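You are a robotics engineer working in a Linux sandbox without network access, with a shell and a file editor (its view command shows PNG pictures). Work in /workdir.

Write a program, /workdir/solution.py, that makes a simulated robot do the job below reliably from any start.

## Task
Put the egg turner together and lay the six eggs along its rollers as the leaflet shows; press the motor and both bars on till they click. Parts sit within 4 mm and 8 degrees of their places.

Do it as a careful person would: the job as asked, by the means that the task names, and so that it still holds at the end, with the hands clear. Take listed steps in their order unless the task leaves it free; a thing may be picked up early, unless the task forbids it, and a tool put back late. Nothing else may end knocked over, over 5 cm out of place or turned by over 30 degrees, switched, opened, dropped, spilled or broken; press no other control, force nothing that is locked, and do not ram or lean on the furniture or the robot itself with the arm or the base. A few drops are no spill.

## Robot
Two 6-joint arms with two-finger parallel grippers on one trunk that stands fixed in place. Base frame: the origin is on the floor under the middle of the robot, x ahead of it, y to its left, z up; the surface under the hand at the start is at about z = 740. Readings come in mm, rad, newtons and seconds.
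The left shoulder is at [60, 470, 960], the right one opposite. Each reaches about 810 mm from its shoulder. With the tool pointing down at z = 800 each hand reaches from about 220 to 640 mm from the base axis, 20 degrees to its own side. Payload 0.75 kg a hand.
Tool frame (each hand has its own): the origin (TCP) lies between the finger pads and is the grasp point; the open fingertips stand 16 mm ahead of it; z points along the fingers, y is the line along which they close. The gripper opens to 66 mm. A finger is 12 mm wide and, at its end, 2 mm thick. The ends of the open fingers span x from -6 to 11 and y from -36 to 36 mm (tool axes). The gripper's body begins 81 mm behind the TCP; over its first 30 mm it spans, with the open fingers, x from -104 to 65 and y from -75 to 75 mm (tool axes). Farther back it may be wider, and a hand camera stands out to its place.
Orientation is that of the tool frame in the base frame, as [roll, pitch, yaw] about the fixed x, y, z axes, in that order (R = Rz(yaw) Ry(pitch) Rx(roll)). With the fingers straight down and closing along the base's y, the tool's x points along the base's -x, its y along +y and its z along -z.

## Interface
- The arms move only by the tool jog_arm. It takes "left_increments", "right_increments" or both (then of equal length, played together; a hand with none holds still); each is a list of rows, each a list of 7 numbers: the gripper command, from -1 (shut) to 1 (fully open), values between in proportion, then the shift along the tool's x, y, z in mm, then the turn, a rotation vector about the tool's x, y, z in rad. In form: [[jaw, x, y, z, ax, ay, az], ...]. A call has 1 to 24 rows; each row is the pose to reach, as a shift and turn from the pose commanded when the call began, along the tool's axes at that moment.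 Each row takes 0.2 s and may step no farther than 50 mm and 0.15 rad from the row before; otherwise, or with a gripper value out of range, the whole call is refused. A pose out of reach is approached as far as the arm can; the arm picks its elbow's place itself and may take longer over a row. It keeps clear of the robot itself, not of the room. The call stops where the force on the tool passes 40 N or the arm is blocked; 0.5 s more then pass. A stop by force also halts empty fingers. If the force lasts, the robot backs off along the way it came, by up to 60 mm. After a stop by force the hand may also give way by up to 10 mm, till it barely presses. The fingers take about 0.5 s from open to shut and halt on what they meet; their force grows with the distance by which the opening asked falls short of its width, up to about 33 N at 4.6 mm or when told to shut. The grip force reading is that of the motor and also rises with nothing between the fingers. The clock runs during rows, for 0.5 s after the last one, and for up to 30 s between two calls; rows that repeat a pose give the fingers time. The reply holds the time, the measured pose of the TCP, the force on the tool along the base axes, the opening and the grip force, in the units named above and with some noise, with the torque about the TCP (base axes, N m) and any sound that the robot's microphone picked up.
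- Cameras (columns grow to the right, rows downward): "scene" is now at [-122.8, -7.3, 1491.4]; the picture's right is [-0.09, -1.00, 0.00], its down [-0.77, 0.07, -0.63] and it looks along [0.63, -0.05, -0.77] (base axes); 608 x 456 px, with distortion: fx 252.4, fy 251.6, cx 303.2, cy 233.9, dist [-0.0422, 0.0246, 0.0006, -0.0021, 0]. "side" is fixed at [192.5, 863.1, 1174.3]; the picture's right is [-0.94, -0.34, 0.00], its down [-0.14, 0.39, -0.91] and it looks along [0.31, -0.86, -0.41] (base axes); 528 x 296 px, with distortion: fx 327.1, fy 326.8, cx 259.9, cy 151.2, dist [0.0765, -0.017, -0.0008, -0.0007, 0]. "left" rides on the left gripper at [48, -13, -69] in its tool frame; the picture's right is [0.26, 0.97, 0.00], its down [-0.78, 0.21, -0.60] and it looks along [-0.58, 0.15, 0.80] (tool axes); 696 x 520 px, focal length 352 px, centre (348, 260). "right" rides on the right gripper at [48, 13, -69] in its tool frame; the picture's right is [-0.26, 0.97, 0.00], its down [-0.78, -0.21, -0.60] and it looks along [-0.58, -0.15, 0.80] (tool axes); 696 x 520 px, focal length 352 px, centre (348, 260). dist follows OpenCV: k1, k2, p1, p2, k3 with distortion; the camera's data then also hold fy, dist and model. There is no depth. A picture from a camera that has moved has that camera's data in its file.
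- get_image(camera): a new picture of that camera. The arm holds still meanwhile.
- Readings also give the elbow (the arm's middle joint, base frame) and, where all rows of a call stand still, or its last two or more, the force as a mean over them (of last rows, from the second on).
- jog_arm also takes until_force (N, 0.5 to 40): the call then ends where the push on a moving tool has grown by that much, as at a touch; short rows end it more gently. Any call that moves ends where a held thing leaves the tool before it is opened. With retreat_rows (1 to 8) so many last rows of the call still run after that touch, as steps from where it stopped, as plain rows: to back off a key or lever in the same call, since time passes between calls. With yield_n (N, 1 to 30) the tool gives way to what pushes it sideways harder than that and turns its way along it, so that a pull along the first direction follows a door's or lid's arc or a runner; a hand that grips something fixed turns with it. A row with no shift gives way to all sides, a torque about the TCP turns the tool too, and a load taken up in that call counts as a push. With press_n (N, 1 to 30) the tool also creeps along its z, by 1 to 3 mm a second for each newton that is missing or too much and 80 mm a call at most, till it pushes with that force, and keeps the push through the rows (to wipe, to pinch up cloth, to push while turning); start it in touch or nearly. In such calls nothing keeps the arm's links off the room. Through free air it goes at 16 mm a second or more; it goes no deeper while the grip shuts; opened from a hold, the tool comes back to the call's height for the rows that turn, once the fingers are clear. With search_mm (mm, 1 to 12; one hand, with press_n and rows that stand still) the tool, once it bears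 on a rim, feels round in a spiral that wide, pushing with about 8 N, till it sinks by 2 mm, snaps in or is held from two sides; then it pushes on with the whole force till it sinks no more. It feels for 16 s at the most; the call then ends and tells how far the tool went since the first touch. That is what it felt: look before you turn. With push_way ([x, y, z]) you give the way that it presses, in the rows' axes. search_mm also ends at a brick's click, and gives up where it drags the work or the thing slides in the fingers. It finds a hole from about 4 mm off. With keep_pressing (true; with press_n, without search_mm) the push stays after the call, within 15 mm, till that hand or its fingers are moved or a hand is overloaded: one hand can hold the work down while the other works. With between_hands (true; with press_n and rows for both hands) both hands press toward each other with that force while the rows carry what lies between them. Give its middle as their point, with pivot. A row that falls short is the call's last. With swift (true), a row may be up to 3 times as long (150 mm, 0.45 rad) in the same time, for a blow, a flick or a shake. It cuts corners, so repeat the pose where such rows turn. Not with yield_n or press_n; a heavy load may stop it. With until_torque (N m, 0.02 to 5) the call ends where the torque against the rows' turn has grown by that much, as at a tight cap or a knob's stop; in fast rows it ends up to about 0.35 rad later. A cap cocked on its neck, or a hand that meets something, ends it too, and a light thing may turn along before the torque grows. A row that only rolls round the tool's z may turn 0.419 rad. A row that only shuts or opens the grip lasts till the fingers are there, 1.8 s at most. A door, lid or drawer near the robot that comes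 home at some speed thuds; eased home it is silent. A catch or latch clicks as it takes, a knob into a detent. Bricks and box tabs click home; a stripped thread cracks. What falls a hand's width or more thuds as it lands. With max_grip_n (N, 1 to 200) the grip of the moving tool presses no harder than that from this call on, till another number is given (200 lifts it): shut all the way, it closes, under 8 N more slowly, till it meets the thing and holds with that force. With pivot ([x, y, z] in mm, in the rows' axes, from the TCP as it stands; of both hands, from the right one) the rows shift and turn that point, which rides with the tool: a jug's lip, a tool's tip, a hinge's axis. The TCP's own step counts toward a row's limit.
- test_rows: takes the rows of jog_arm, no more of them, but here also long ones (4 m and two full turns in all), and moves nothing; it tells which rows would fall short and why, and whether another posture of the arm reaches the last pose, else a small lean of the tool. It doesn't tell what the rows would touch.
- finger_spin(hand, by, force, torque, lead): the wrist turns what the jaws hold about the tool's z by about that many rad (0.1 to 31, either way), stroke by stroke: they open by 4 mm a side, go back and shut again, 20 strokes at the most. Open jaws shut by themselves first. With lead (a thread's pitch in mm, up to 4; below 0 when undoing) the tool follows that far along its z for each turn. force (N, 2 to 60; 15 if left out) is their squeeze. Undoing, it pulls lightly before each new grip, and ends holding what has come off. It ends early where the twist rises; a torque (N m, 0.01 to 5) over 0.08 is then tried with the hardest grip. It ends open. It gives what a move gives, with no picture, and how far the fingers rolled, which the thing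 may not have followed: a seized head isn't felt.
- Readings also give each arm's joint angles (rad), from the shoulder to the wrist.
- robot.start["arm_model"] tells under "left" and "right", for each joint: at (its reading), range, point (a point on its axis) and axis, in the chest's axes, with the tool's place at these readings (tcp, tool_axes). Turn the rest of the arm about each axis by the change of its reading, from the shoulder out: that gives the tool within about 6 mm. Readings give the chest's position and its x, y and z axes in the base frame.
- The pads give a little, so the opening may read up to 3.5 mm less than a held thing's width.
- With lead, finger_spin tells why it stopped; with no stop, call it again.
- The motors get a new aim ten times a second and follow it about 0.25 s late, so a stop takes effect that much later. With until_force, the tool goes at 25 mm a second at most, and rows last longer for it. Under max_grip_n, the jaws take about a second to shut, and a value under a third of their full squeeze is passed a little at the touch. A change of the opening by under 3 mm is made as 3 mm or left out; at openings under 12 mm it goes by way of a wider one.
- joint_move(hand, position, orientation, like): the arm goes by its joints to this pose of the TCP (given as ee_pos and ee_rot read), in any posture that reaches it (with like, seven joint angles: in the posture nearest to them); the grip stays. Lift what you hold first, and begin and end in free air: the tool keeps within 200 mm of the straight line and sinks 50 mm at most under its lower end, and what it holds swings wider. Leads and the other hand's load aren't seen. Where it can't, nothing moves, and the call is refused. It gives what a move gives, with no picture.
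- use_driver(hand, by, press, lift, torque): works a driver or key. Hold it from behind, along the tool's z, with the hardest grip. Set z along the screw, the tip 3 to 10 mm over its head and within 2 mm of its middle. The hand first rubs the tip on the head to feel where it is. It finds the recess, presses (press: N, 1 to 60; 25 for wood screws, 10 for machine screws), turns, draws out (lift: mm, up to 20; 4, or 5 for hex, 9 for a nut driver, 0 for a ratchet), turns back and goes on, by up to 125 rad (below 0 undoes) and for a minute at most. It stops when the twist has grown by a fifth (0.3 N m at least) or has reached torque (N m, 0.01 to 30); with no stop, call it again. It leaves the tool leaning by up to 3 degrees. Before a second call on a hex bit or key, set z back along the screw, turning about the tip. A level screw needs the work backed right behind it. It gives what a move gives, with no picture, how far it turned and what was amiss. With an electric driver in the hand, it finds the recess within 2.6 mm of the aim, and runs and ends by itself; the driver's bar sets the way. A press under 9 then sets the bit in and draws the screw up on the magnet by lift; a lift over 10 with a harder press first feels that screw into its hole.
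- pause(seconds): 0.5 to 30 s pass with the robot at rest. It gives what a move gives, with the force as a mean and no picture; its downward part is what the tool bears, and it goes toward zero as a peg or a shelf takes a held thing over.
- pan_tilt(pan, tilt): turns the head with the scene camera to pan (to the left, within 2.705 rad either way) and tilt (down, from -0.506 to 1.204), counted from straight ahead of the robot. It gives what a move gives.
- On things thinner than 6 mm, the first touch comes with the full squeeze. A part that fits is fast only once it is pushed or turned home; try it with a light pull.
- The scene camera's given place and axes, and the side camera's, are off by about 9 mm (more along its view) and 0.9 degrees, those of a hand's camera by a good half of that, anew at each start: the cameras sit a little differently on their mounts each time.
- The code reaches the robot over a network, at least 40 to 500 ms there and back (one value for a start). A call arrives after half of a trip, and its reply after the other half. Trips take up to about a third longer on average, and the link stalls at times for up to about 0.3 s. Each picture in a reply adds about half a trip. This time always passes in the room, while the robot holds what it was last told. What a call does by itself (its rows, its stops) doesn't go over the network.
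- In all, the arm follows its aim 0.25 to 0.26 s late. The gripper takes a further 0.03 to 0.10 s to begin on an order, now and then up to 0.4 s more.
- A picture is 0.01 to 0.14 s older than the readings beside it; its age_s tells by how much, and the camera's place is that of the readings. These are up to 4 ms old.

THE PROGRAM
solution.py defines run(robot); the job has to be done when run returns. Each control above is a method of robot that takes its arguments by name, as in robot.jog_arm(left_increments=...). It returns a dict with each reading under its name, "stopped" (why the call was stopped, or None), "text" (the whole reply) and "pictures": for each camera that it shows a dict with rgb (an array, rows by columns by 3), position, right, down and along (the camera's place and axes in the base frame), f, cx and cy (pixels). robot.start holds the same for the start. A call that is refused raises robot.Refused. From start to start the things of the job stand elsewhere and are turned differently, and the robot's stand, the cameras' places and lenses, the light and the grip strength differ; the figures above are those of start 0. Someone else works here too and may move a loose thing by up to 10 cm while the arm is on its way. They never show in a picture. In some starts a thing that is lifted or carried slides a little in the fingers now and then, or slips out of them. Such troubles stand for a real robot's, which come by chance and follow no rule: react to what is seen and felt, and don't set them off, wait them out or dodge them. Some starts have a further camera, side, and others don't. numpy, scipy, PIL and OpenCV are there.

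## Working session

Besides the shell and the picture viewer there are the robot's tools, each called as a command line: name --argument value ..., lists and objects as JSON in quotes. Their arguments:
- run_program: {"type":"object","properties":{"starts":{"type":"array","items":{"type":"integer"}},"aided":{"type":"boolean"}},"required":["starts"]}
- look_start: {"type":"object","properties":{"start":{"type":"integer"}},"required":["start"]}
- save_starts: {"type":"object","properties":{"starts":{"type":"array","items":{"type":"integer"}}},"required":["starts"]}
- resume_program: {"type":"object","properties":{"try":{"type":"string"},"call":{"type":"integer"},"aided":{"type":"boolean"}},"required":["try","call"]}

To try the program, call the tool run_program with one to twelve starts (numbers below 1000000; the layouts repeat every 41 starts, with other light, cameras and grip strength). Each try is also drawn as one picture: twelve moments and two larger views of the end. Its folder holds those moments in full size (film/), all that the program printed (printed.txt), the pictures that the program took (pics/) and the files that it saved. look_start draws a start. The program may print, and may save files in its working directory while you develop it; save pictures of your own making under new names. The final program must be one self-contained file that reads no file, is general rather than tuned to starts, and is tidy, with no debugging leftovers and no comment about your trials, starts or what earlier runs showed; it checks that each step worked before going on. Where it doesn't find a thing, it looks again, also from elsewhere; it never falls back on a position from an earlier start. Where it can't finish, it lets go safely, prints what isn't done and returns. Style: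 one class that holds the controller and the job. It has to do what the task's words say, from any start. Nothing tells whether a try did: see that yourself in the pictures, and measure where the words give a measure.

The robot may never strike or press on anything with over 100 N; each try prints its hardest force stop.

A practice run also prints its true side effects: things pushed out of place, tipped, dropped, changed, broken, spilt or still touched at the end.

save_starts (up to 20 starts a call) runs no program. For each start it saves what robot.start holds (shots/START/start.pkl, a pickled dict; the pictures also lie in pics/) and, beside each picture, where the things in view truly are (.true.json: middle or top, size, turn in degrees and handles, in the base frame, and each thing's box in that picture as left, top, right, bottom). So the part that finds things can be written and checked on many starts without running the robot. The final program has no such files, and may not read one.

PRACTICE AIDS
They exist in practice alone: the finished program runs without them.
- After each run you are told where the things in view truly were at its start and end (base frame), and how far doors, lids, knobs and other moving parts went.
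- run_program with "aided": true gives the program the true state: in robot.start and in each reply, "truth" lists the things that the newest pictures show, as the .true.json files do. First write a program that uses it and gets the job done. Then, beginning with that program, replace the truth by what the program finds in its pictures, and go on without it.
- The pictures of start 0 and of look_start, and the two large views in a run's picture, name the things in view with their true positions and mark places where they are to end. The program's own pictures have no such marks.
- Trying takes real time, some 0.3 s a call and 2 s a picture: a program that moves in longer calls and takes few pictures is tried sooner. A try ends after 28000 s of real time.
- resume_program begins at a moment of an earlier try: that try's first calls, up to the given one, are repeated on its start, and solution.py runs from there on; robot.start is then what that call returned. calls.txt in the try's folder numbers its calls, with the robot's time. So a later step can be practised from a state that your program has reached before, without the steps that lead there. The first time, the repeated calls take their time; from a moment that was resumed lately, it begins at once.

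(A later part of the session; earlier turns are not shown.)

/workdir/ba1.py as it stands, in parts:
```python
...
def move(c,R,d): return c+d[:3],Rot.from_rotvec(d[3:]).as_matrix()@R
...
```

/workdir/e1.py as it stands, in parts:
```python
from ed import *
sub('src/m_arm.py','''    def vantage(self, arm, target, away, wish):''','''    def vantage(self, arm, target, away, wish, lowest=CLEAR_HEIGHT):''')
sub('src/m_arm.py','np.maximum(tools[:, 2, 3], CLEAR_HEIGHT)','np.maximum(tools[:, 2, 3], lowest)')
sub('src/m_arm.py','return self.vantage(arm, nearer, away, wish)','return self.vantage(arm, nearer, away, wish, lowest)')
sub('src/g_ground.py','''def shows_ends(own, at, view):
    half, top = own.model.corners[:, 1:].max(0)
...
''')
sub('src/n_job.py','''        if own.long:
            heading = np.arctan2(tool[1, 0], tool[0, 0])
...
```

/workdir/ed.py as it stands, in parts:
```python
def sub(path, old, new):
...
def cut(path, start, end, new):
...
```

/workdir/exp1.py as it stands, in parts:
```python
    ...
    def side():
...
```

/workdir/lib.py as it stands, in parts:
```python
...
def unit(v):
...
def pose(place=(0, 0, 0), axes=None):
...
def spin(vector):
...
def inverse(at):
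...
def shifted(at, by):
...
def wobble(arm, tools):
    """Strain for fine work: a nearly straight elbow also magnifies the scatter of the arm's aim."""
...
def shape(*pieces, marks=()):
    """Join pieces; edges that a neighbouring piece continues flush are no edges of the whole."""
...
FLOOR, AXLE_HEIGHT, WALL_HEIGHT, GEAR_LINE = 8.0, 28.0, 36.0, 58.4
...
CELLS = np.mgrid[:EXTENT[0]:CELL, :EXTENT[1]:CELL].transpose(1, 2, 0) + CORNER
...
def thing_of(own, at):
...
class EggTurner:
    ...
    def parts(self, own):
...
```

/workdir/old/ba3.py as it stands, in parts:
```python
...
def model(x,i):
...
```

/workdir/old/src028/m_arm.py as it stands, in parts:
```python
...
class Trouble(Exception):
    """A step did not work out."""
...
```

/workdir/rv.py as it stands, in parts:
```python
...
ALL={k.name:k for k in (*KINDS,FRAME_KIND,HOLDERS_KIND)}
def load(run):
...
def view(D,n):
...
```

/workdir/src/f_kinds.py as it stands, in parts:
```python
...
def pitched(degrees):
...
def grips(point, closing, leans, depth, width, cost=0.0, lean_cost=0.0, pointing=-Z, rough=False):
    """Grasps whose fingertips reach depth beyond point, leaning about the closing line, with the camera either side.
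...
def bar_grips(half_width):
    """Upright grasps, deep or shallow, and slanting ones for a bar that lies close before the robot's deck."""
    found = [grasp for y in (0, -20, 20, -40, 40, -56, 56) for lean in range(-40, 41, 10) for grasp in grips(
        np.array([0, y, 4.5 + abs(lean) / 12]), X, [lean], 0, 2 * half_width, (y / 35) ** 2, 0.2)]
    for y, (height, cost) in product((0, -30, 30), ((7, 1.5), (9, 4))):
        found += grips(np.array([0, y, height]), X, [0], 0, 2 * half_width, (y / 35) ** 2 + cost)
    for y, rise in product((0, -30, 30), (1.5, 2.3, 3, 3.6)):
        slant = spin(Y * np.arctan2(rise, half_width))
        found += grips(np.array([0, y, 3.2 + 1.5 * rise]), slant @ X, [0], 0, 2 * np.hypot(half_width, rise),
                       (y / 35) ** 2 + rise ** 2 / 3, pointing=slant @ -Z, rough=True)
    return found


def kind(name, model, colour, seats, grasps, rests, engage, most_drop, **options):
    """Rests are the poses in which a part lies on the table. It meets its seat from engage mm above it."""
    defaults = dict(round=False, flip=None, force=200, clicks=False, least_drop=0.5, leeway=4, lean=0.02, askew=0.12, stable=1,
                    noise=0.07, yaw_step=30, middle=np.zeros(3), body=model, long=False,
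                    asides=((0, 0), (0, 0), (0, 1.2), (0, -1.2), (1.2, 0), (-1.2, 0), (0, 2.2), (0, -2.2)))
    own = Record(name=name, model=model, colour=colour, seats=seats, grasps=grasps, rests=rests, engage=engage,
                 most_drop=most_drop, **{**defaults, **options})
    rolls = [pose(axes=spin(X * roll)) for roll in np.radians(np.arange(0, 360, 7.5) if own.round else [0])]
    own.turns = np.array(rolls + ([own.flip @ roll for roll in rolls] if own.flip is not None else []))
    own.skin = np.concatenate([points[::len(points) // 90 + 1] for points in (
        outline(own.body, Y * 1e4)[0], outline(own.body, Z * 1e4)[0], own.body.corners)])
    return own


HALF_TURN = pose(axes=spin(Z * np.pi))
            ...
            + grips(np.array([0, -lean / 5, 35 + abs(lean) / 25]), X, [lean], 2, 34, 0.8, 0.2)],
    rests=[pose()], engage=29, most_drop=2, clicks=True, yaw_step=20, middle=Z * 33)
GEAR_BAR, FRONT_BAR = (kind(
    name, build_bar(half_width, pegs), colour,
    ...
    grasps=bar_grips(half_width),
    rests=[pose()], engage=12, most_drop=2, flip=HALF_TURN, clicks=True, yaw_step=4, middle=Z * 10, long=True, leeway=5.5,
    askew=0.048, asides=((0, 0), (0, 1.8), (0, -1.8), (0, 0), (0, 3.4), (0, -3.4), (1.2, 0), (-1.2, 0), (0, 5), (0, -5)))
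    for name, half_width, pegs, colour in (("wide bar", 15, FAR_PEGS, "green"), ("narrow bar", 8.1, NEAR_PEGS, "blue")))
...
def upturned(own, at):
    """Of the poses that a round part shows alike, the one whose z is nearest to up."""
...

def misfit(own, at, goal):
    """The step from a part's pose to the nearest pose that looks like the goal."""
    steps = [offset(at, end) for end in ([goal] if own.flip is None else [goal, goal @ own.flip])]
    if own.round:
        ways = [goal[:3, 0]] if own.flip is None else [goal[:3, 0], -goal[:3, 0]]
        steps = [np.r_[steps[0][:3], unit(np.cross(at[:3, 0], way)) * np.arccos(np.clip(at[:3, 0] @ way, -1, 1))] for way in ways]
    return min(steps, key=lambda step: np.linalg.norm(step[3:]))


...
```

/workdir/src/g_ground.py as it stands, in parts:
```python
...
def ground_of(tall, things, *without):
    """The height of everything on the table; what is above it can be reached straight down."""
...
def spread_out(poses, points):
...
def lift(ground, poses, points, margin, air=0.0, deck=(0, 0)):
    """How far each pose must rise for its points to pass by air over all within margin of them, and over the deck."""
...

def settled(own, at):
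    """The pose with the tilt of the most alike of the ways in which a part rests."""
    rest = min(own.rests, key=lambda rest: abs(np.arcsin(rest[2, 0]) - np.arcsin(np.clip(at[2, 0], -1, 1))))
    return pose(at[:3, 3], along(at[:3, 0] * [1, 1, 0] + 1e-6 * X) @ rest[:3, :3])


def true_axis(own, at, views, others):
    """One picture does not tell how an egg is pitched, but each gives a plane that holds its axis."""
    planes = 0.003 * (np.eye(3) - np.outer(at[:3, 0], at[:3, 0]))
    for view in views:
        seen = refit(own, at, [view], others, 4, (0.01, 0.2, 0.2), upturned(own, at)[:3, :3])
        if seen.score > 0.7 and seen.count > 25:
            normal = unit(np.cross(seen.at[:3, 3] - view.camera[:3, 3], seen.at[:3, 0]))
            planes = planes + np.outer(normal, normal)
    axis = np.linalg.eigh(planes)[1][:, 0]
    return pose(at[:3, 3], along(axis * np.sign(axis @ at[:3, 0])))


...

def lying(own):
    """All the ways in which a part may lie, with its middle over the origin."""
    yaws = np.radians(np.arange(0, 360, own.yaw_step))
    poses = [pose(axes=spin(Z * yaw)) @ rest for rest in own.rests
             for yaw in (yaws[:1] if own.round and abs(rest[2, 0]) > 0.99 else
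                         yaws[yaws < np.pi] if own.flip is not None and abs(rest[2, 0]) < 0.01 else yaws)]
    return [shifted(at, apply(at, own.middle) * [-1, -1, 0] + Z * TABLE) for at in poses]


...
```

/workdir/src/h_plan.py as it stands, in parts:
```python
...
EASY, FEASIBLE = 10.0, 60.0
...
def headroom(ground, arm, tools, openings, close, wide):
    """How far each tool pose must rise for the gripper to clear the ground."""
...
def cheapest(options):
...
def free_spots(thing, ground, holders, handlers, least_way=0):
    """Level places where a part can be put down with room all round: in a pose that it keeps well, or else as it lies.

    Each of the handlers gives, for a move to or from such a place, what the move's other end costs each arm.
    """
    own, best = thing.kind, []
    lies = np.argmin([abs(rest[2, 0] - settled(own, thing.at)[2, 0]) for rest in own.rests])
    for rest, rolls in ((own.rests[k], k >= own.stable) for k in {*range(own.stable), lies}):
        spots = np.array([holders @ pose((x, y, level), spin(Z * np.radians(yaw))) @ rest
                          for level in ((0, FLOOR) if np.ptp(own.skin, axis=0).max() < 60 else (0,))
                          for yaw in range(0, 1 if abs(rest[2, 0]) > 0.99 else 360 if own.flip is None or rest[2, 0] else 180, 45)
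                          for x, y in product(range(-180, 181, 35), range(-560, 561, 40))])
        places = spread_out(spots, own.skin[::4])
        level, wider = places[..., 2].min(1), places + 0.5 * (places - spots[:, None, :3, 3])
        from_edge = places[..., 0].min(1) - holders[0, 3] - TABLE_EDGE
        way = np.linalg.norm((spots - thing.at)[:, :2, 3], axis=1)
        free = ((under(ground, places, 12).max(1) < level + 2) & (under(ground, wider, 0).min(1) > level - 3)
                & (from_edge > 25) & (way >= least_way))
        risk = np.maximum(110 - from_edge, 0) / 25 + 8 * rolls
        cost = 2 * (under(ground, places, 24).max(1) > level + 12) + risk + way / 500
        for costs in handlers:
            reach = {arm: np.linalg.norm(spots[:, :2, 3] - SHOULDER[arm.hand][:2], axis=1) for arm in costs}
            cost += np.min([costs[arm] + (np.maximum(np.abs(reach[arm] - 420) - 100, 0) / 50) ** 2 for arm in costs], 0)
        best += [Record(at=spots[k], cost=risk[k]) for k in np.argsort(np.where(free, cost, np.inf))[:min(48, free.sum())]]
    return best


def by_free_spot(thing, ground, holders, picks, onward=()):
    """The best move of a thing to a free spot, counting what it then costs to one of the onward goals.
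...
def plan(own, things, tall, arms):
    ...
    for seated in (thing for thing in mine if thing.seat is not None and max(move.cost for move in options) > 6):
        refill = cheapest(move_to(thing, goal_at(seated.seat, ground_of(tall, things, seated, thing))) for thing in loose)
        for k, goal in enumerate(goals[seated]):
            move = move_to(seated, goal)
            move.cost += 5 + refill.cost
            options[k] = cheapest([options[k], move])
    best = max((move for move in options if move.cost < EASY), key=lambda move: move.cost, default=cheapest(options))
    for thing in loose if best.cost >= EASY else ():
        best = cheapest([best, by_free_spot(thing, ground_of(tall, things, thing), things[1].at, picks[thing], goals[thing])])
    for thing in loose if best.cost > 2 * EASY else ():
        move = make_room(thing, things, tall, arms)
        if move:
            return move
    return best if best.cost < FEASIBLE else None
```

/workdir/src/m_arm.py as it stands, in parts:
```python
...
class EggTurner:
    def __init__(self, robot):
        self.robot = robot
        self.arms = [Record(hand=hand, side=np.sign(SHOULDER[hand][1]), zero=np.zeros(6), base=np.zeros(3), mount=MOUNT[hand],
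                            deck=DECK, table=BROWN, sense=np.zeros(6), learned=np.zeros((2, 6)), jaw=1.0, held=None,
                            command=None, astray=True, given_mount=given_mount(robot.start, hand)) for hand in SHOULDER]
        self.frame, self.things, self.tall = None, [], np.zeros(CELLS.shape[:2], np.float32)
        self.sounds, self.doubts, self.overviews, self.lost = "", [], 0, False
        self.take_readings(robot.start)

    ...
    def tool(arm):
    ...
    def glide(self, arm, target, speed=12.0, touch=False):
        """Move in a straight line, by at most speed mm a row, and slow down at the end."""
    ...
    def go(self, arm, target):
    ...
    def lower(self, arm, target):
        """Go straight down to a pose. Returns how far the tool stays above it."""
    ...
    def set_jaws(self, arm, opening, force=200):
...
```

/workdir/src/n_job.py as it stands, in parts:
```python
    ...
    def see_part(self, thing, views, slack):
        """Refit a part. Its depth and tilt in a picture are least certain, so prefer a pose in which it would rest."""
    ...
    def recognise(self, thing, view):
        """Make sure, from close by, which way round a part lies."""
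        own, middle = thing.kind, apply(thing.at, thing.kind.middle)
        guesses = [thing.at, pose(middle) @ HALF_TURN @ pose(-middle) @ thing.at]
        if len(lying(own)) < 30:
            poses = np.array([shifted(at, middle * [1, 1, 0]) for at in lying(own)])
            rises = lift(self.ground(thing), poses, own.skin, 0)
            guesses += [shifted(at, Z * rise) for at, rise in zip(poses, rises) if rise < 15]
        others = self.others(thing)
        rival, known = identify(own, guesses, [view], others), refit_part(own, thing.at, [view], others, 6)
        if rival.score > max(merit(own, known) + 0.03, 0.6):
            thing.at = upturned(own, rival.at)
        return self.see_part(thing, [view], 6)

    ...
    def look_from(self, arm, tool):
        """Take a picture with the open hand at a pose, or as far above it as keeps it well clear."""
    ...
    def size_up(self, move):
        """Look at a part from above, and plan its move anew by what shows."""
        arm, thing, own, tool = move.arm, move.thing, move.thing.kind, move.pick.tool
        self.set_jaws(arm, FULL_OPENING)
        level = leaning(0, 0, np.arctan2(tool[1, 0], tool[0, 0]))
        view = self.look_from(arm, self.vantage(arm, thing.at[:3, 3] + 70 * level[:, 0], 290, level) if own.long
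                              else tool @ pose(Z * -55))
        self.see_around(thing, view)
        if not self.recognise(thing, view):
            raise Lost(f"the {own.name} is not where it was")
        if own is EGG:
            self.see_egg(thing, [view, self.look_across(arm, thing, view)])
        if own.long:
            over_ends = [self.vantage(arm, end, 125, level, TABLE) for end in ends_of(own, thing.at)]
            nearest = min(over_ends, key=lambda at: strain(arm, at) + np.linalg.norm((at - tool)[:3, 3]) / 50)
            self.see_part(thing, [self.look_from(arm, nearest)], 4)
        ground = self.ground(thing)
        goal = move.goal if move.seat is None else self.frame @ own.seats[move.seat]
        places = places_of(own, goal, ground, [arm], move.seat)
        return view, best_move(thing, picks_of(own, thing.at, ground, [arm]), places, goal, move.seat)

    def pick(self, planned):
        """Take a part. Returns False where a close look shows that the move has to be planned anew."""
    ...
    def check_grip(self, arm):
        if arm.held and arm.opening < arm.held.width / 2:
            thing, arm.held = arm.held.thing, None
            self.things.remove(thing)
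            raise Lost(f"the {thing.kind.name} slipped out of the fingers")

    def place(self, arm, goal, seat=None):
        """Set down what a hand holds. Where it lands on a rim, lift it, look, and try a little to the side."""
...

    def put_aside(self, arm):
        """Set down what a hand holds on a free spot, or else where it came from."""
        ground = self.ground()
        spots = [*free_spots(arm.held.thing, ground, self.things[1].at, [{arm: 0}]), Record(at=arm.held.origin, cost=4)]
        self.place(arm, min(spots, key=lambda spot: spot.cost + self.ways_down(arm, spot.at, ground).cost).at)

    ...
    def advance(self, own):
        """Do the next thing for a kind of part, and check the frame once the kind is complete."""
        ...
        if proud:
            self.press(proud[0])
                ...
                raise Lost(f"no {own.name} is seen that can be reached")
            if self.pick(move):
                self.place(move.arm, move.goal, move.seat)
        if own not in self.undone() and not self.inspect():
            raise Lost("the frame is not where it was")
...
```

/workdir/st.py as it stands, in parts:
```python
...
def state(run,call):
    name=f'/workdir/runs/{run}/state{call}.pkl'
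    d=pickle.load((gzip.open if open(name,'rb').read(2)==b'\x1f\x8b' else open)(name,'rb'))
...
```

```bash
cd /workdir && cat > /tmp/e.py <<'E'
import sys; sys.path.insert(0,'/workdir')
from ed import *
F='src/f_kinds.py'
sub(F,'''    """Upright grasps, deep or shallow, and slanting ones for a bar that lies close before the robot's deck."""
''','''    """Upright grasps, deep or shallow, slanting ones for a bar close before the robot's deck, and some for one on its side."""
''')
sub(F,'''                       (y / 35) ** 2 + rise ** 2 / 3, pointing=slant @ -Z, rough=True)
    return found
''','''                       (y / 35) ** 2 + rise ** 2 / 3, pointing=slant @ -Z, rough=True)
    for y in (0, -20, 20, -40, 40):
        found += grips(np.array([-0.2 * half_width, y, 7.3]), Z, range(-30, 31, 15), 0, 14.6, (y / 35) ** 2, 1, X, rough=True)
    return found
''')
sub(F,'''    """Rests are the poses in which a part lies on the table. It meets its seat from engage mm above it."""
''','''    """Rests are the poses in which a part lies on the table, and falls those in which it may land when it has slipped.

    It meets its seat from engage mm above it.
    """
''')
sub(F,'''noise=0.07, yaw_step=30, middle=np.zeros(3), body=model, long=False,''','''noise=0.07, yaw_step=30, middle=np.zeros(3), body=model, long=False, falls=[],''')
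sub(F,'''    rests=[pose()], engage=29, most_drop=2, clicks=True, yaw_step=20, middle=Z * 33)
''','''    rests=[pose()], falls=[pose(Z * 17, pitched(90)), *(pose(Z * 22, spin(X * side * np.pi / 2)) for side in (-1, 1))],
    engage=29, most_drop=2, clicks=True, yaw_step=20, middle=Z * 33)
''')
sub(F,'''    rests=[pose()], engage=12, most_drop=2, flip=HALF_TURN, clicks=True, yaw_step=4, middle=Z * 10, long=True, leeway=5.5,
    askew=0.048, asides=''','''    rests=[pose()], falls=[pose(Z * half_width, pitched(side * 90)) for side in (-1, 1)],
    engage=12, most_drop=2, flip=HALF_TURN, clicks=True, yaw_step=4, middle=Z * 10, long=True, leeway=5.5, askew=0.048,
    asides=''')
sub(F,'''def misfit(own, at, goal):''','''def rest_of(own, at):
    """Of the ways in which a part may lie, the one that is most like a pose."""
    up = upturned(own, at)[2, :3]
    return max(own.rests + own.falls, key=lambda rest: rest[2, :3] @ up)


def on_edge(thing):
    """Whether a thing is a bar that lies on its side."""
    return thing.kind.long and abs(thing.at[2, 0]) > 0.7


def misfit(own, at, goal):''')
G='src/g_ground.py'
cut(G,'def settled(own, at):','def true_axis','''def settled(own, at):
    """The pose with the tilt of the most alike of the ways in which a part rests."""
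    axes = upturned(own, at)[:3, :3]
    up = axes @ rest_of(own, at)[2, :3]
    return pose(at[:3, 3], spin(unit(np.cross(up, Z)) * np.arccos(min(up[2], 1))) @ axes)


''')
sub(G,'''def lying(own):
    """All the ways in which a part may lie, with its middle over the origin."""''','''def lying(own, fallen=False):
    """All the ways in which a part may lie, with its middle over the origin."""''')
sub(G,'''@ rest for rest in own.rests
''','''@ rest for rest in own.rests + own.falls * fallen
''')
H='src/h_plan.py'
cut(H,'''    lies = np.argmin(''','''        places = spread_out(spots''','''    lies = rest_of(own, thing.at)
    for rest, rolls in ((rest, k >= own.stable) for k, rest in enumerate(own.rests + own.falls) if k < own.stable or rest is lies):
        span = 1 if own.round and abs(rest[2, 0]) > 0.99 else 360 if own.flip is None or rest[2, 0] else 180
        spots = np.array([holders @ pose((x, y, level), spin(Z * np.radians(yaw))) @ rest
                          for level in ((0, FLOOR) if np.ptp(own.skin, axis=0).max() < 60 else (0,))
                          for yaw in range(0, span, 45) for x, y in product(range(-180, 181, 35), range(-560, 561, 40))])
''')
sub(H,'''        best = cheapest([best, by_free_spot(thing, ground_of(tall, things, thing), things[1].at, picks[thing], goals[thing])])
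''','''        onward = () if on_edge(thing) else goals[thing]
        best = cheapest([best, by_free_spot(thing, ground_of(tall, things, thing), things[1].at, picks[thing], onward)])
''')
M='src/m_arm.py'
sub(M,'''self.sounds, self.doubts, self.overviews, self.lost = "", [], 0, False''','''self.sounds, self.doubts, self.overviews, self.lost, self.fallen = "", [], 0, False, set()''')
N='src/n_job.py'
sub(N,'''        if len(lying(own)) < 30:
            poses = np.array([shifted(at, middle * [1, 1, 0]) for at in lying(own)])
''','''        small, fallen = own.yaw_step > 10, own.name in self.fallen
        if small or fallen:
            poses = np.array([shifted(at, middle * [1, 1, 0]) for at in lying(own, fallen)
                              if small or abs(at[:3, 1] @ unit(thing.at[:3, 1] * [1, 1, 0])) > 0.999])
''')
sub(N,'''            self.see_part(thing, [self.look_from(arm, nearest)], 4)
''','''            close_up = self.look_from(arm, nearest)
            if not (own.name in self.fallen and self.recognise(thing, close_up)):
                self.see_part(thing, [close_up], 4)
''')
sub(N,'''            self.things.remove(thing)
''','''            self.things.remove(thing)
            self.fallen.add(thing.kind.name)
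''')
sub(N,'''    def put_aside(self, arm):''','''    def lay_flat(self, arm):
        """Lean a bar that is held on its side past its balance, on a free spot, and draw the fingers out from under it."""
        thing, own, ground = arm.held.thing, arm.held.thing.kind, self.ground()
        half_width, _, top = own.model.corners.max(0)
        lean = pitched(np.sign(-thing.at[2, 0]) * (np.degrees(np.arctan2(half_width, top / 2)) - 9))
        spots = [spot.at @ turn for spot in free_spots(thing, ground, self.things[1].at, [{arm: 0}]) for turn in own.turns]
        poses = np.array([spot @ lean for spot in spots if spot[2, 2] > 0.9]).reshape(-1, 4, 4)
        poses[:, 2, 3] += lift(ground, poses, own.skin, 0)
        tools = poses @ inverse(arm.held.at)
        costs = wobble(arm, tools) + 10 * np.maximum(headroom(ground, arm, tools, top + 4, 0, 8), 0)
        if not (costs < FEASIBLE).any():
            raise Trouble(f"there is no room to lay the {own.name} flat")
        self.go(arm, shifted(tools[costs.argmin()], Z * 25))
        self.check_grip(arm)
        self.lower(arm, tools[costs.argmin()])
        self.set_jaws(arm, top + 5)
        arm.held, thing.at = None, settled(own, poses[costs.argmin()])
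        self.glide(arm, self.tool(arm) @ pose(Z * -35), speed=5)

    def put_aside(self, arm):''')
sub(N,'''            if self.pick(move):
                self.place(move.arm, move.goal, move.seat)
''','''            taken = self.pick(move)
            if taken and on_edge(move.thing):
                self.lay_flat(move.arm)
            elif taken:
                self.place(move.arm, move.goal, move.seat)
''')
E
python /tmp/e.py && python build.py && python build.py dev && cat t19.py st.py | head -60
```

```text
from st import *
import time
for a in sys.argv[1:]:
    run,call=a.split('@')
    s=state(run,call);t=time.time()
    own=[k for k in KINDS if len({x.seat for x in s.things if x.kind is k and x.seat is not None})<len(k.seats)][0]
    m=plan(own,s.things,s.tall,s.arms)
    print(run,call,own.name,*( (m.arm.hand,m.thing.at[:3,3],m.goal[:3,3],m.goal[2,0].round(2),m.seat,'g%d c%.1f'%(m.grasp,m.cost),desc(m.pick.tool),'l%.1f'%m.pick.lift) if m else ('None',)),'%.1fs'%(time.time()-t))
import sys,pickle,gzip,numpy as np
from lib import *
np.set_printoptions(precision=1,suppress=True,linewidth=200)
ALL={k.name:k for k in (*KINDS,FRAME_KIND,HOLDERS_KIND)}
def state(run,call):
    name=f'/workdir/runs/{run}/state{call}.pkl'
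    d=pickle.load((gzip.open if open(name,'rb').read(2)==b'\x1f\x8b' else open)(name,'rb'))
    things=[]
    for t in d['things']:
        n=thing_of(ALL[t['kind']],t['at']); vars(n).update({k:v for k,v in t.items() if k!='kind' and not (k=='tried' and len(v)!=len(n.tried))}); things.append(n)
    arms=[Record(**{**dict(hand=h,side=1 if h=='left' else -1,deck=DECK+[3,1],held=None),**a}) for h,a in d['arms'].items()]
    s=Record(things=things,**d['st'],arms=arms); s.tall=s.tall.astype(np.float32); return s
def desc(t): return 't%d/%d'%(np.degrees(np.arccos(-t[2,2])),np.degrees(np.arcsin(abs(t[2,1]))))
if __name__=='__main__':
    s=state(*sys.argv[1:3])
    for t in s.things: print(t.kind.name,t.at[:3,3],t.at[:3,0].round(2).tolist(),t.seat,t.pressed)
    print('tall',s.tall.max(), (s.tall>0).sum())
```

```bash
cd /workdir && nproc && ls runs | tail -60 | tr '\n' ' '; cat > t20.py <<'E'
from rv import *
import re,os
from multiprocessing import Pool
cv2.setNumThreads(1)
def job(run):
    out=[]
    if not os.path.exists(f'runs/{run}/data.pkl'): return out
    D=load(run);L=open(f'runs/{run}/log.txt').read()
    for m in re.finditer(r'\n  (recognise (motor|wide bar|narrow bar)\[.*?\] V(\d+)|see_part (wide bar|narrow bar)\[.*?\] \[V(\d+)\] 4 )',L):
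        name=m[2] or m[4];n=int(m[3] or m[5])
        if not os.path.exists(f'runs/{run}/views/{n}.png'): continue
        e=EggTurner.__new__(EggTurner);e.arms=[];e.tall=np.zeros(CELLS.shape[:2],np.float32);e.fallen={name}
        e.things=[]
        for t in D['views'][n]['things']:
            x=thing_of(ALL[t['kind']],t['at']);x.seat=t['seat'];e.things.append(x)
        e.frame=e.things[0].at;th=e.parts(ALL[name])[0]
        if th.seat is not None: continue
        b=th.at;t0=time.time();r=e.recognise(th,view(D,n))
        out.append(f"{run} V{n} {name} {'rec' if m[2] else 'end'} {r} up {th.at[2,:3].round(2)} d {(th.at-b)[:3,3].round(1)} {time.time()-t0:.1f}s"+('  <<<<' if th.at[2,2]<.9 else ''))
    return out
if __name__=='__main__':
    with Pool(3) as p:
        for o in p.imap(job,sys.argv[1:]):
            for l in o: print(l,flush=True)
E
time python t20.py 051_start908
```

```text
2
036_start16 036_start17 036_start18 036_start20 036_start22 036_start23 036_start8 037_start20 037_start23 037_start24 037_start25 037_start26 037_start27 037_start28 037_start30 038_start24 038_start31 038_start32 038_start34 038_start35 038_start36 038_start37 038_start38 039_start35 040_start32 040_start34 040_start35 040_start42 040_start49 040_start52 040_start56 040_start78 041_start207 041_start249 041_start294 041_start337 041_start382 041_start426 041_start469 041_start511 042_start40 042_start562 042_start607 042_start615 042_start660 042_start711 043_start615 045_start615 048_start100010 048_start615 049_start615 050_start615 051_start1042 051_start759 051_start801 051_start859 051_start866 051_start908 051_start953 051_start996 051_start908 V77 wide bar end False up [ 0.   -0.01  1.  ] d [0. 0. 0.] 0.1s
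051_start908 V92 narrow bar end False up [-0.   -0.01  1.  ] d [0. 0. 0.] 0.0s
051_start908 V99 motor rec True up [0. 0. 1.] d [-0.8 -0.5 -0.8] 1.5s
051_start908 V107 wide bar rec True up [-0.  0.  1.] d [ 0.3 -0.4 -0.7] 0.5s
051_start908 V108 wide bar end True up [0. 0. 1.] d [ 0.3 -0.4 -0.1] 0.3s
051_start908 V160 wide bar rec True up [ 1.  0. -0.] d [19.9  0.7  8.6] 0.4s  <<<<
051_start908 V161 wide bar end True up [ 1. -0. -0.] d [14.5 -3.6  3.3] 0.3s  <<<<
051_start908 V212 wide bar rec True up [-1.   -0.    0.07] d [ 3.3 -0.3 17.3] 0.4s  <<<<
051_start908 V213 wide bar end True up [ 1. -0. -0.] d [-1.7  0.2 -1.4] 0.3s  <<<<
051_start908 V264 wide bar rec True up [ 1.   -0.02 -0.05] d [13.5  2.3 14. ] 0.4s  <<<<
051_start908 V265 wide bar end True up [ 1.   -0.01 -0.06] d [12.   7.1  8.8] 0.3s  <<<<
051_start908 V316 wide bar rec True up [ 1. -0.  0.] d [5.5 1.2 9.7] 0.3s  <<<<
051_start908 V317 wide bar end True up [ 1. -0.  0.] d [15.2 -4.7 17.4] 0.3s  <<<<
051_start908 V368 wide bar rec True up [1. 0. 0.] d [5.3 0.1 9.7] 0.5s  <<<<
051_start908 V369 wide bar end True up [ 1.   -0.    0.01] d [15.1 -3.7 12.9] 0.3s  <<<<
051_start908 V420 wide bar rec True up [1.   0.05 0.02] d [ 15.1 -19.7  15.4] 0.5s  <<<<
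051_start908 V421 wide bar end True up [ 1.   -0.    0.01] d [14.8 -3.8 11. ] 0.3s  <<<<
real	0m7.470s
user	0m7.496s
sys	0m0.144s
```

```bash
cd /workdir && time python t20.py $(ls runs | grep -E "^(037|038|040|041|051)_" | grep -v 908) > /tmp/t20.txt; grep -c . /tmp/t20.txt; grep "<<<<" /tmp/t20.txt; grep -c "motor" /tmp/t20.txt; echo runs/051_start908/state645.pkl | sed 's#^#/workdir/#' > resume.txt; cat resume.txt
```

```text
298
037_start28 V51 narrow bar end True up [ 1.   -0.02  0.02] d [10.9  0.3 16.3] 0.4s  <<<<
40
/workdir/runs/051_start908/state645.pkl
real	1m4.973s
user	2m7.458s
sys	0m0.425s
```

resume_program --try "051_start908" --call 645 --aided true

```text
start 908: the program ran to its end; ended at 3540 s after 877 calls; force stops 0; side effects: none; picture: runs/052_start908/film.png
truly, at the start (base frame, mm): egg roller middle [443.0, 247.0, 768.0], turned -90.0 degrees; egg roller middle [468.0, 353.0, 758.0], turned 95.0 degrees; egg roller middle [443.0, 151.0, 768.0], turned -90.0 degrees; egg roller middle [443.0, 102.0, 768.0], turned -90.0 degrees; idler gear middle [629.0, 269.0, 753.0], turned 58.0 degrees; idler gear middle [612.0, 55.0, 753.0], turned -177.0 degrees; idler gear middle [622.0, -148.0, 753.0], turned 166.0 degrees; dial thermometer middle [638.0, -488.0, 758.0], turned -140.0 degrees; pullet egg middle [498.0, -327.0, 768.0], turned 91.0 degrees; pullet egg middle [350.0, -506.0, 760.0], turned -140.0 degrees; pullet egg middle [382.0, -470.0, 759.0], turned 33.0 degrees; pullet egg middle [430.0, -494.0, 760.0], turned 92.0 degrees; pullet egg middle [621.0, -214.0, 760.0], turned 1.0 degrees; pullet egg middle [618.0, -297.0, 760.0], turned -80.0 degrees; turner motor middle [525.0, -504.0, 761.0],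 turned -154.0 degrees; wide gear bar middle [313.0, -187.0, 747.0], turned 91.0 degrees
truly, at the end (base frame, mm): egg roller middle [451.0, -3.0, 768.0], turned -90.0 degrees; egg roller middle [450.0, -59.0, 768.0], turned -90.0 degrees; egg roller middle [449.0, -115.0, 768.0], turned -90.0 degrees; egg roller middle [450.0, -170.0, 768.0], turned -90.0 degrees; idler gear middle [524.0, -87.0, 768.0], turned -90.0 degrees; idler gear middle [525.0, -142.0, 768.0], turned -90.0 degrees; idler gear middle [526.0, -31.0, 768.0], turned 90.0 degrees; dial thermometer middle [638.0, -488.0, 758.0], turned -140.0 degrees; pullet egg middle [498.0, -327.0, 768.0], turned 91.0 degrees; pullet egg middle [350.0, -506.0, 760.0], turned -140.0 degrees; pullet egg middle [382.0, -470.0, 759.0], turned 33.0 degrees; pullet egg middle [430.0, -494.0, 760.0], turned 92.0 degrees; pullet egg middle [621.0, -214.0, 760.0], turned 1.0 degrees; pullet egg middle [618.0, -297.0, 760.0], turned -80.0 degrees; turner motor middle [548.0, -199.0, 769.0], turned -90.0 degrees; wide gear bar middle [332.0, -176.0, 755.0], turned 92.0 degrees
Trouble: the wide bar is not where it was
Trouble: the wide bar is not where it was
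Trouble: the wide bar is not where it was
Trouble: the wide bar is not where it was
Trouble: the wide bar is not where it was
Trouble: the wide bar is not where it was
Trouble: the wide bar is not where it was
Not done: wide bar, narrow bar, thermometer, egg
calls 1522 views 315 t 3539.6 cpu 131 MB 453
```

```bash
cd /workdir && rm -rf runs/052_*/pics && python - <<'E'
import gzip,pickle
d=pickle.load(gzip.open('runs/051_start908/state645.pkl','rb'));d['st']['fallen']={'wide bar'}
pickle.dump(d,gzip.open('s908.pkl','wb'))
E
echo /workdir/s908.pkl > resume.txt; grep -n "V51" -B3 -A3 runs/037_start28/log.txt | cut -c1-200 | head -40; grep "narrow bar" /tmp/t20.txt | awk '{print $5,$6}' | sort | uniq -c
```

```text
437-  glide left <[290.7 426.1 826.7] t15> (t=391)
438-    #160 jog_arm l 9 F [ 0.8 -0.4  3. ] w 66.1 0.0  
439-    miss [ 0.7 -0.3  0.6] [-5.5 -5.7 -3.6]
440:  look V51
441:  see_part narrow bar[232.7 277.7 741.4] [V51] 4 (t=394)
442:    refit F10 narrow bar V51 s0.91 n69 [ 0.1  0.4 -0.5] [-0.1 -0.1  0.2]
443-    -> True
444-  SEEN True narrow bar[232.6 277.7 740. ] x [-1.0, 0.05, -0.0] seat None 
445:  recognise idler gear[277.4 406.6 753.3] V51 (t=394)
446:    refit F11 idler gear V51 s0.94 n100 [-0.1 -0.1 -0.4] [-0.9 -1.8  1.1]
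447:    see_part idler gear[277.4 406.6 753.3] [V51] 6 
448:      refit F12 idler gear V51 s0.94 n100 [-0.1 -0.1 -0.4] [-0.9 -1.8  1.1]
449:      see_idler_seat idler gear[277.4 406.5 753.4] <[277.4 406.6 753.3] t177> V51 
450-        -> False
451-      -> True
452-    SEEN True idler gear[277.4 406.5 753.4] x [0.91, -0.42, -0.0] seat None TRUE [279, 403, 753] yaw -115 tilt 0
--
455-    #162 jog_arm l 7 F [1.4 0.6 2.2] w 66.1 0.1  
456-    miss [ 0.4 -0.1  1.2] [ 2.1 -0.8  2.2]
457-  look V52
458:  see_part idler gear[277.4 406.5 753.4] [V51,V52] 2 (t=397)
459-    refit F13 idler gear V52 s0.90 n200 [ 0.   0.1 -0. ] [0.3 0.6 0. ]
460-    see_idler_seat idler gear[277.5 406.5 753.4] <[277.4 406.5 753.4] t179> V52 
461-      -> False
     10 end False
     94 end True
     42 rec True
```

resume_program --try "051_start908" --call 645 --aided true

```text
start 908: the program ran to its end; ended at 3486 s after 899 calls; force stops 3, the hardest at 43 N; side effects: et guard is still touched; picture: runs/053_start908/film.png
truly, at the start (base frame, mm): egg roller middle [443.0, 247.0, 768.0], turned -90.0 degrees; egg roller middle [468.0, 353.0, 758.0], turned 95.0 degrees; egg roller middle [443.0, 151.0, 768.0], turned -90.0 degrees; egg roller middle [443.0, 102.0, 768.0], turned -90.0 degrees; idler gear middle [629.0, 269.0, 753.0], turned 58.0 degrees; idler gear middle [612.0, 55.0, 753.0], turned -177.0 degrees; idler gear middle [622.0, -148.0, 753.0], turned 166.0 degrees; dial thermometer middle [638.0, -488.0, 758.0], turned -140.0 degrees; pullet egg middle [498.0, -327.0, 768.0], turned 91.0 degrees; pullet egg middle [350.0, -506.0, 760.0], turned -140.0 degrees; pullet egg middle [382.0, -470.0, 759.0], turned 33.0 degrees; pullet egg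 middle [430.0, -494.0, 760.0], turned 92.0 degrees; pullet egg middle [621.0, -214.0, 760.0], turned 1.0 degrees; pullet egg middle [618.0, -297.0, 760.0], turned -80.0 degrees; turner motor middle [525.0, -504.0, 761.0], turned -154.0 degrees; wide gear bar middle [313.0, -187.0, 747.0], turned 91.0 degrees
truly, at the end (base frame, mm): egg roller middle [451.0, -3.0, 768.0], turned -90.0 degrees; egg roller middle [450.0, -59.0, 768.0], turned -90.0 degrees; egg roller middle [449.0, -115.0, 768.0], turned -90.0 degrees; egg roller middle [450.0, -170.0, 768.0], turned -90.0 degrees; idler gear middle [524.0, -87.0, 768.0], turned -90.0 degrees; idler gear middle [525.0, -142.0, 768.0], turned -90.0 degrees; idler gear middle [526.0, -30.0, 768.0], turned 90.0 degrees; dial thermometer middle [638.0, -488.0, 758.0], turned -140.0 degrees; pullet egg middle [498.0, -327.0, 768.0], turned 91.0 degrees; pullet egg middle [350.0, -506.0, 760.0], turned -140.0 degrees; pullet egg middle [382.0, -470.0, 759.0], turned 33.0 degrees; pullet egg middle [430.0, -494.0, 760.0], turned 92.0 degrees; pullet egg middle [621.0, -214.0, 760.0], turned 1.0 degrees; pullet egg middle [618.0, -297.0, 760.0], turned -80.0 degrees; turner motor middle [548.0, -198.0, 769.0], turned -90.0 degrees; wide gear bar middle [350.0, -312.0, 775.0], turned 94.0 degrees
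Trouble: matmul: Input operand 1 has a mismatch in its core dimension 0, with gufunc signature (n?,k),(k,m?)->(n?,m?) (size 3 is different from 4)
Trouble: matmul: Input operand 1 has a mismatch in its core dimension 0, with gufunc signature (n?,k),(k,m?)->(n?,m?) (size 3 is different from 4)
Trouble: matmul: Input operand 1 has a mismatch in its core dimension 0, with gufunc signature (n?,k),(k,m?)->(n?,m?) (size 3 is different from 4)
Trouble: matmul: Input operand 1 has a mismatch in its core dimension 0, with gufunc signature (n?,k),(k,m?)->(n?,m?) (size 3 is different from 4)
Trouble: matmul: Input operand 1 has a mismatch in its core dimension 0, with gufunc signature (n?,k),(k,m?)->(n?,m?) (size 3 is different from 4)
Trouble: matmul: Input operand 1 has a mismatch in its core dimension 0, with gufunc signature (n?,k),(k,m?)->(n?,m?) (size 3 is different from 4)
Trouble: the right arm was stopped
Trouble: the right arm was stopped
Trouble: the right arm was stopped
Not done: wide bar, narrow bar, thermometer, egg
calls 1544 views 300 t 3486.2 cpu 122 MB 469
```

```bash
cd /workdir && grep -n "!!\|PLAN\|lay_flat\|SEEN.*wide\|^pick\|^place\|^put_aside\|^let_go\|force" runs/053_start908/log.txt | cut -c1-230 | head -90; grep -n "VALUE" -A14 runs/053_start908/log.txt | head -30
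```

```text
1:PLAN at call 645 wide bar move(right wide bar[ 323.1 -176.8  746.5] [ 529.4 -100.6  784.3] g65 c2.1 pick0.4 o45 place0.4 l0.5) seat0 0.2s
2:pick move(right wide bar[ 323.1 -176.8  746.5] [ 529.4 -100.6  784.3] g65 c2.1 pick0.4 o45 place0.4 l0.5) seat0 (t=0)
18:    SEEN True wide bar[ 343.2 -175.9  755.1] x [-0.0, -0.0, 1.0] seat None TRUE [332, -176, 755] yaw 92 tilt 90
34:    SEEN True wide bar[ 343.2 -182.3  756.9] x [-0.0, 0.0, 1.0] seat None TRUE [332, -176, 755] yaw 92 tilt 90
40:PLAN at call 655 wide bar move(right wide bar[ 343.2 -182.3  756.9] [ 464.9 -580.1  755. ] g176 c14.4 pick0.0 o27 place0.0 l0.5) seatNone 0.9s
41:pick move(right wide bar[ 343.2 -182.3  756.9] [ 464.9 -580.1  755. ] g176 c14.4 pick0.0 o27 place0.0 l0.5) seatNone (t=1559)
56:    SEEN True wide bar[ 342.7 -176.2  755.1] x [-0.0, -0.0, 1.0] seat None TRUE [332, -176, 755] yaw 92 tilt 90
70:    SEEN True wide bar[ 342.3 -175.8  755.4] x [0.0, -0.0, 1.0] seat None TRUE [332, -176, 755] yaw 92 tilt 90
83:  SEEN True wide bar[ 342.8 -175.7  755.1] x [0.0, 0.0, 1.0] seat None TRUE [332, -176, 755] yaw 92 tilt 90
104:lay_flat right (t=1595)
105:  !! VALUE Traceback (most recent call last):
108:  File "solution.py", line 1963, in lay_flat
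113:!! STEP ValueError matmul: Input operand 1 has a mismatch in its core dimension 0, with gufunc signature (n?,k),(k,m?)->(n?,m?) (size 3 is different from 4) Traceback (most recent call last):
121:    self.lay_flat(move.arm)
125:  File "solution.py", line 1963, in lay_flat
133:put_aside right (t=1598)
171:    SEEN True wide bar[ 344.4 -175.6  755. ] x [-0.0, -0.0, 1.0] seat None TRUE [333, -180, 755] yaw 93 tilt 90
483:PLAN at call 814 wide bar move(right wide bar[ 325.8 -180.1  750.4] [ 529.4 -100.6  784.3] g29 c1.8 pick1.0 o40 place0.5 l0.5) seat0 0.1s
484:pick move(right wide bar[ 325.8 -180.1  750.4] [ 529.4 -100.6  784.3] g29 c1.8 pick1.0 o40 place0.5 l0.5) seat0 (t=1899)
500:    SEEN True wide bar[ 345.  -179.4  758.7] x [0.07, -0.02, -1.0] seat None TRUE [333, -180, 755] yaw 93 tilt 90
516:    SEEN True wide bar[ 344.1 -172.7  756.7] x [0.08, -0.02, -1.0] seat None TRUE [333, -180, 755] yaw 93 tilt 90
522:PLAN at call 823 wide bar move(right wide bar[ 344.1 -172.7  756.7] [ 464.9 -580.1  755. ] g167 c14.1 pick0.1 o27 place0.0 l0.5) seatNone 0.8s
523:pick move(right wide bar[ 344.1 -172.7  756.7] [ 464.9 -580.1  755. ] g167 c14.1 pick0.1 o27 place0.0 l0.5) seatNone (t=1925)
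538:    SEEN True wide bar[ 344.7 -172.5  760.6] x [0.09, -0.03, -1.0] seat None TRUE [333, -180, 755] yaw 93 tilt 90
549:    SEEN True wide bar[ 344.  -179.8  755.2] x [0.0, 0.0, -1.0] seat None TRUE [333, -180, 755] yaw 93 tilt 90
561:  SEEN True wide bar[ 344.3 -179.8  755.2] x [-0.0, -0.0, -1.0] seat None TRUE [333, -180, 755] yaw 93 tilt 90
582:lay_flat right (t=1953)
583:  !! VALUE Traceback (most recent call last):
586:  File "solution.py", line 1963, in lay_flat
591:!! STEP ValueError matmul: Input operand 1 has a mismatch in its core dimension 0, with gufunc signature (n?,k),(k,m?)->(n?,m?) (size 3 is different from 4) Traceback (most recent call last):
599:    self.lay_flat(move.arm)
603:  File "solution.py", line 1963, in lay_flat
611:put_aside right (t=1955)
655:    SEEN True wide bar[ 344.5 -179.8  755. ] x [-0.0, -0.0, -1.0] seat None TRUE [333, -185, 755] yaw 93 tilt 90
967:PLAN at call 981 wide bar move(right wide bar[ 331.2 -190.1  745.9] [ 529.4 -100.5  784.3] g99 c3.1 pick0.2 o44 place0.4 l0.5) seat0 0.1s
968:pick move(right wide bar[ 331.2 -190.1  745.9] [ 529.4 -100.5  784.3] g99 c3.1 pick0.2 o44 place0.4 l0.5) seat0 (t=2259)
984:    SEEN True wide bar[ 330.2 -186.   761.3] x [0.01, -0.05, 1.0] seat None TRUE [333, -185, 755] yaw 93 tilt 90
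1000:    SEEN True wide bar[ 329.4 -194.3  761.9] x [0.08, -0.06, 0.99] seat None TRUE [333, -185, 755] yaw 93 tilt 90
1006:PLAN at call 991 wide bar move(right wide bar[ 329.4 -194.3  761.9] [ 464.9 -580.1  755. ] g176 c14.4 pick0.1 o27 place0.0 l0.5) seatNone 1.0s
1007:pick move(right wide bar[ 329.4 -194.3  761.9] [ 464.9 -580.1  755. ] g176 c14.4 pick0.1 o27 place0.0 l0.5) seatNone (t=2289)
1023:    SEEN True wide bar[ 344.5 -188.1  766.2] x [-0.07, 0.07, 0.99] seat None TRUE [333, -185, 755] yaw 93 tilt 90
1035:    SEEN True wide bar[ 342.5 -163.3  762.9] x [-0.05, 0.06, 1.0] seat None TRUE [333, -185, 755] yaw 93 tilt 90
1048:  SEEN True wide bar[ 344.2 -181.2  755.2] x [0.0, 0.0, 1.0] seat None TRUE [333, -185, 755] yaw 93 tilt 90
1075:lay_flat right (t=2325)
1076:  !! VALUE Traceback (most recent call last):
1079:  File "solution.py", line 1963, in lay_flat
1084:!! STEP ValueError matmul: Input operand 1 has a mismatch in its core dimension 0, with gufunc signature (n?,k),(k,m?)->(n?,m?) (size 3 is different from 4) Traceback (most recent call last):
1092:    self.lay_flat(move.arm)
1096:  File "solution.py", line 1963, in lay_flat
1104:put_aside right (t=2328)
1147:    SEEN True wide bar[ 344.7 -181.2  755. ] x [0.0, -0.0, 1.0] seat None TRUE [334, -186, 755] yaw 93 tilt 90
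1460:PLAN at call 1152 wide bar move(right wide bar[ 332.3 -186.9  750.3] [ 529.4 -100.8  784.3] g29 c1.2 pick0.3 o44 place0.5 l0.5) seat0 0.1s
1461:pick move(right wide bar[ 332.3 -186.9  750.3] [ 529.4 -100.8  784.3] g29 c1.2 pick0.3 o44 place0.5 l0.5) seat0 (t=2632)
1477:    SEEN True wide bar[ 345.1 -185.7  758.8] x [-0.05, 0.02, 1.0] seat None TRUE [334, -186, 755] yaw 93 tilt 90
1493:    SEEN True wide bar[ 345.3 -178.3  755.2] x [-0.05, 0.03, 1.0] seat None TRUE [334, -186, 755] yaw 93 tilt 90
1499:PLAN at call 1161 wide bar move(right wide bar[ 345.3 -178.3  755.2] [ 464.9 -580.1  755. ] g177 c14.4 pick0.0 o27 place0.0 l0.5) seatNone 0.8s
1500:pick move(right wide bar[ 345.3 -178.3  755.2] [ 464.9 -580.1  755. ] g177 c14.4 pick0.0 o27 place0.0 l0.5) seatNone (t=2659)
1515:    SEEN True wide bar[ 344.9 -178.1  760.5] x [-0.05, 0.04, 1.0] seat None TRUE [334, -186, 755] yaw 93 tilt 90
1529:    SEEN True wide bar[ 345.6 -181.5  757.3] x [-0.05, 0.04, 1.0] seat None TRUE [334, -186, 755] yaw 93 tilt 90
1541:  SEEN True wide bar[ 344.6 -181.5  755.2] x [0.0, 0.0, 1.0] seat None TRUE [334, -186, 755] yaw 93 tilt 90
1562:lay_flat right (t=2692)
1563:  !! VALUE Traceback (most recent call last):
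1566:  File "solution.py", line 1963, in lay_flat
1571:!! STEP ValueError matmul: Input operand 1 has a mismatch in its core dimension 0, with gufunc signature (n?,k),(k,m?)->(n?,m?) (size 3 is different from 4) Traceback (most recent call last):
1579:    self.lay_flat(move.arm)
1583:  File "solution.py", line 1963, in lay_flat
1591:put_aside right (t=2694)
1631:    SEEN True wide bar[ 344.9 -181.5  755. ] x [0.0, 0.0, 1.0] seat None TRUE [334, -186, 755] yaw 93 tilt 90
1942:PLAN at call 1318 wide bar move(right wide bar[ 325.6 -188.1  745.6] [ 529.3 -100.4  784.3] g65 c2.7 pick1.0 o40 place0.4 l0.5) seat0 0.2s
1943:pick move(right wide bar[ 325.6 -188.1  745.6] [ 529.3 -100.4  784.3] g65 c2.7 pick1.0 o40 place0.4 l0.5) seat0 (t=2995)
1959:    SEEN True wide bar[ 345.3 -186.2  755.1] x [-0.0, -0.0, 1.0] seat None TRUE [334, -186, 755] yaw 93 tilt 90
1975:    SEEN True wide bar[ 345.6 -192.5  757.6] x [-0.0, 0.0, 1.0] seat None TRUE [334, -186, 755] yaw 93 tilt 90
1981:PLAN at call 1328 wide bar move(right wide bar[ 345.6 -192.5  757.6] [ 465.  -620.1  755. ] g186 c14.4 pick0.0 o27 place0.0 l0.5) seatNone 0.8s
1982:pick move(right wide bar[ 345.6 -192.5  757.6] [ 465.  -620.1  755. ] g186 c14.4 pick0.0 o27 place0.0 l0.5) seatNone (t=3026)
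1997:    SEEN True wide bar[ 345.1 -186.4  757.4] x [0.0, -0.02, 1.0] seat None TRUE [334, -186, 755] yaw 93 tilt 90
2013:    SEEN True wide bar[ 345.5 -192.5  759.3] x [0.0, -0.02, 1.0] seat None TRUE [334, -186, 755] yaw 93 tilt 90
2023:  SEEN True wide bar[ 345.2 -192.5  755. ] x [0.0, -0.0, 1.0] seat None TRUE [334, -186, 755] yaw 93 tilt 90
2045:lay_flat right (t=3066)
2046:  !! VALUE Traceback (most recent call last):
2049:  File "solution.py", line 1963, in lay_flat
2054:!! STEP ValueError matmul: Input operand 1 has a mismatch in its core dimension 0, with gufunc signature (n?,k),(k,m?)->(n?,m?) (size 3 is different from 4) Traceback (most recent call last):
2062:    self.lay_flat(move.arm)
2066:  File "solution.py", line 1963, in lay_flat
2074:put_aside right (t=3068)
2119:    SEEN True wide bar[ 343.  -192.1  755.2] x [-0.0, 0.0, 1.0] seat None TRUE [335, -246, 755] yaw 93 tilt 90
2431:PLAN at call 1488 wide bar move(right wide bar[ 332.2 -246.2  744.1] [ 529.4 -100.6  784.3] g6 c1.0 pick0.3 o44 place0.7 l0.5) seat0 0.1s
2432:pick move(right wide bar[ 332.2 -246.2  744.1] [ 529.4 -100.6  784.3] g6 c1.0 pick0.3 o44 place0.7 l0.5) seat0 (t=3373)
2449:    SEEN True wide bar[ 347.3 -256.4  760.8] x [0.02, -0.05, 1.0] seat None TRUE [335, -246, 755] yaw 93 tilt 90
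2460:    SEEN True wide bar[ 346.1 -249.5  755.2] x [0.0, -0.0, 1.0] seat None TRUE [335, -246, 755] yaw 93 tilt 90
2466:PLAN at call 1496 wide bar move(right wide bar[ 346.1 -249.5  755.2] [ 464.9 -580.1  755. ] g167 c14.0 pick0.0 o27 place0.0 l0.5) seatNone 0.8s
105:  !! VALUE Traceback (most recent call last):
106-  File "solution.py", line 2161, in g
107-    r = f(s, *a, **k)
108-  File "solution.py", line 1963, in lay_flat
109-    poses = np.array([spot @ lean for spot in spots if spot[2, 2] > 0.9]).reshape(-1, 4, 4)
110-                      ~~~~~^~~~~~
111-ValueError: matmul: Input operand 1 has a mismatch in its core dimension 0, with gufunc signature (n?,k),(k,m?)->(n?,m?) (size 3 is different from 4)
112-
113-!! STEP ValueError matmul: Input operand 1 has a mismatch in its core dimension 0, with gufunc signature (n?,k),(k,m?)->(n?,m?) (size 3 is different from 4) Traceback (most recent call last):
114-  File "solution.py", line 2072, in attempt
115-    step(*arguments)
116-    ~~~~^^^^^^^^^^^^
117-  File "solution.py", line 2086, in next_step
118-    self.advance(self.undone()[0])
119-    ~~~~~~~~~~~~^^^^^^^^^^^^^^^^^^
--
583:  !! VALUE Traceback (most recent call last):
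584-  File "solution.py", line 2161, in g
585-    r = f(s, *a, **k)
586-  File "solution.py", line 1963, in lay_flat
587-    poses = np.array([spot @ lean for spot in spots if spot[2, 2] > 0.9]).reshape(-1, 4, 4)
588-                      ~~~~~^~~~~~
589-ValueError: matmul: Input operand 1 has a mismatch in its core dimension 0, with gufunc signature (n?,k),(k,m?)->(n?,m?) (size 3 is different from 4)
590-
591-!! STEP ValueError matmul: Input operand 1 has a mismatch in its core dimension 0, with gufunc signature (n?,k),(k,m?)->(n?,m?) (size 3 is different from 4) Traceback (most recent call last):
592-  File "solution.py", line 2072, in attempt
593-    step(*arguments)
594-    ~~~~^^^^^^^^^^^^
595-  File "solution.py", line 2086, in next_step
596-    self.advance(self.undone()[0])
```

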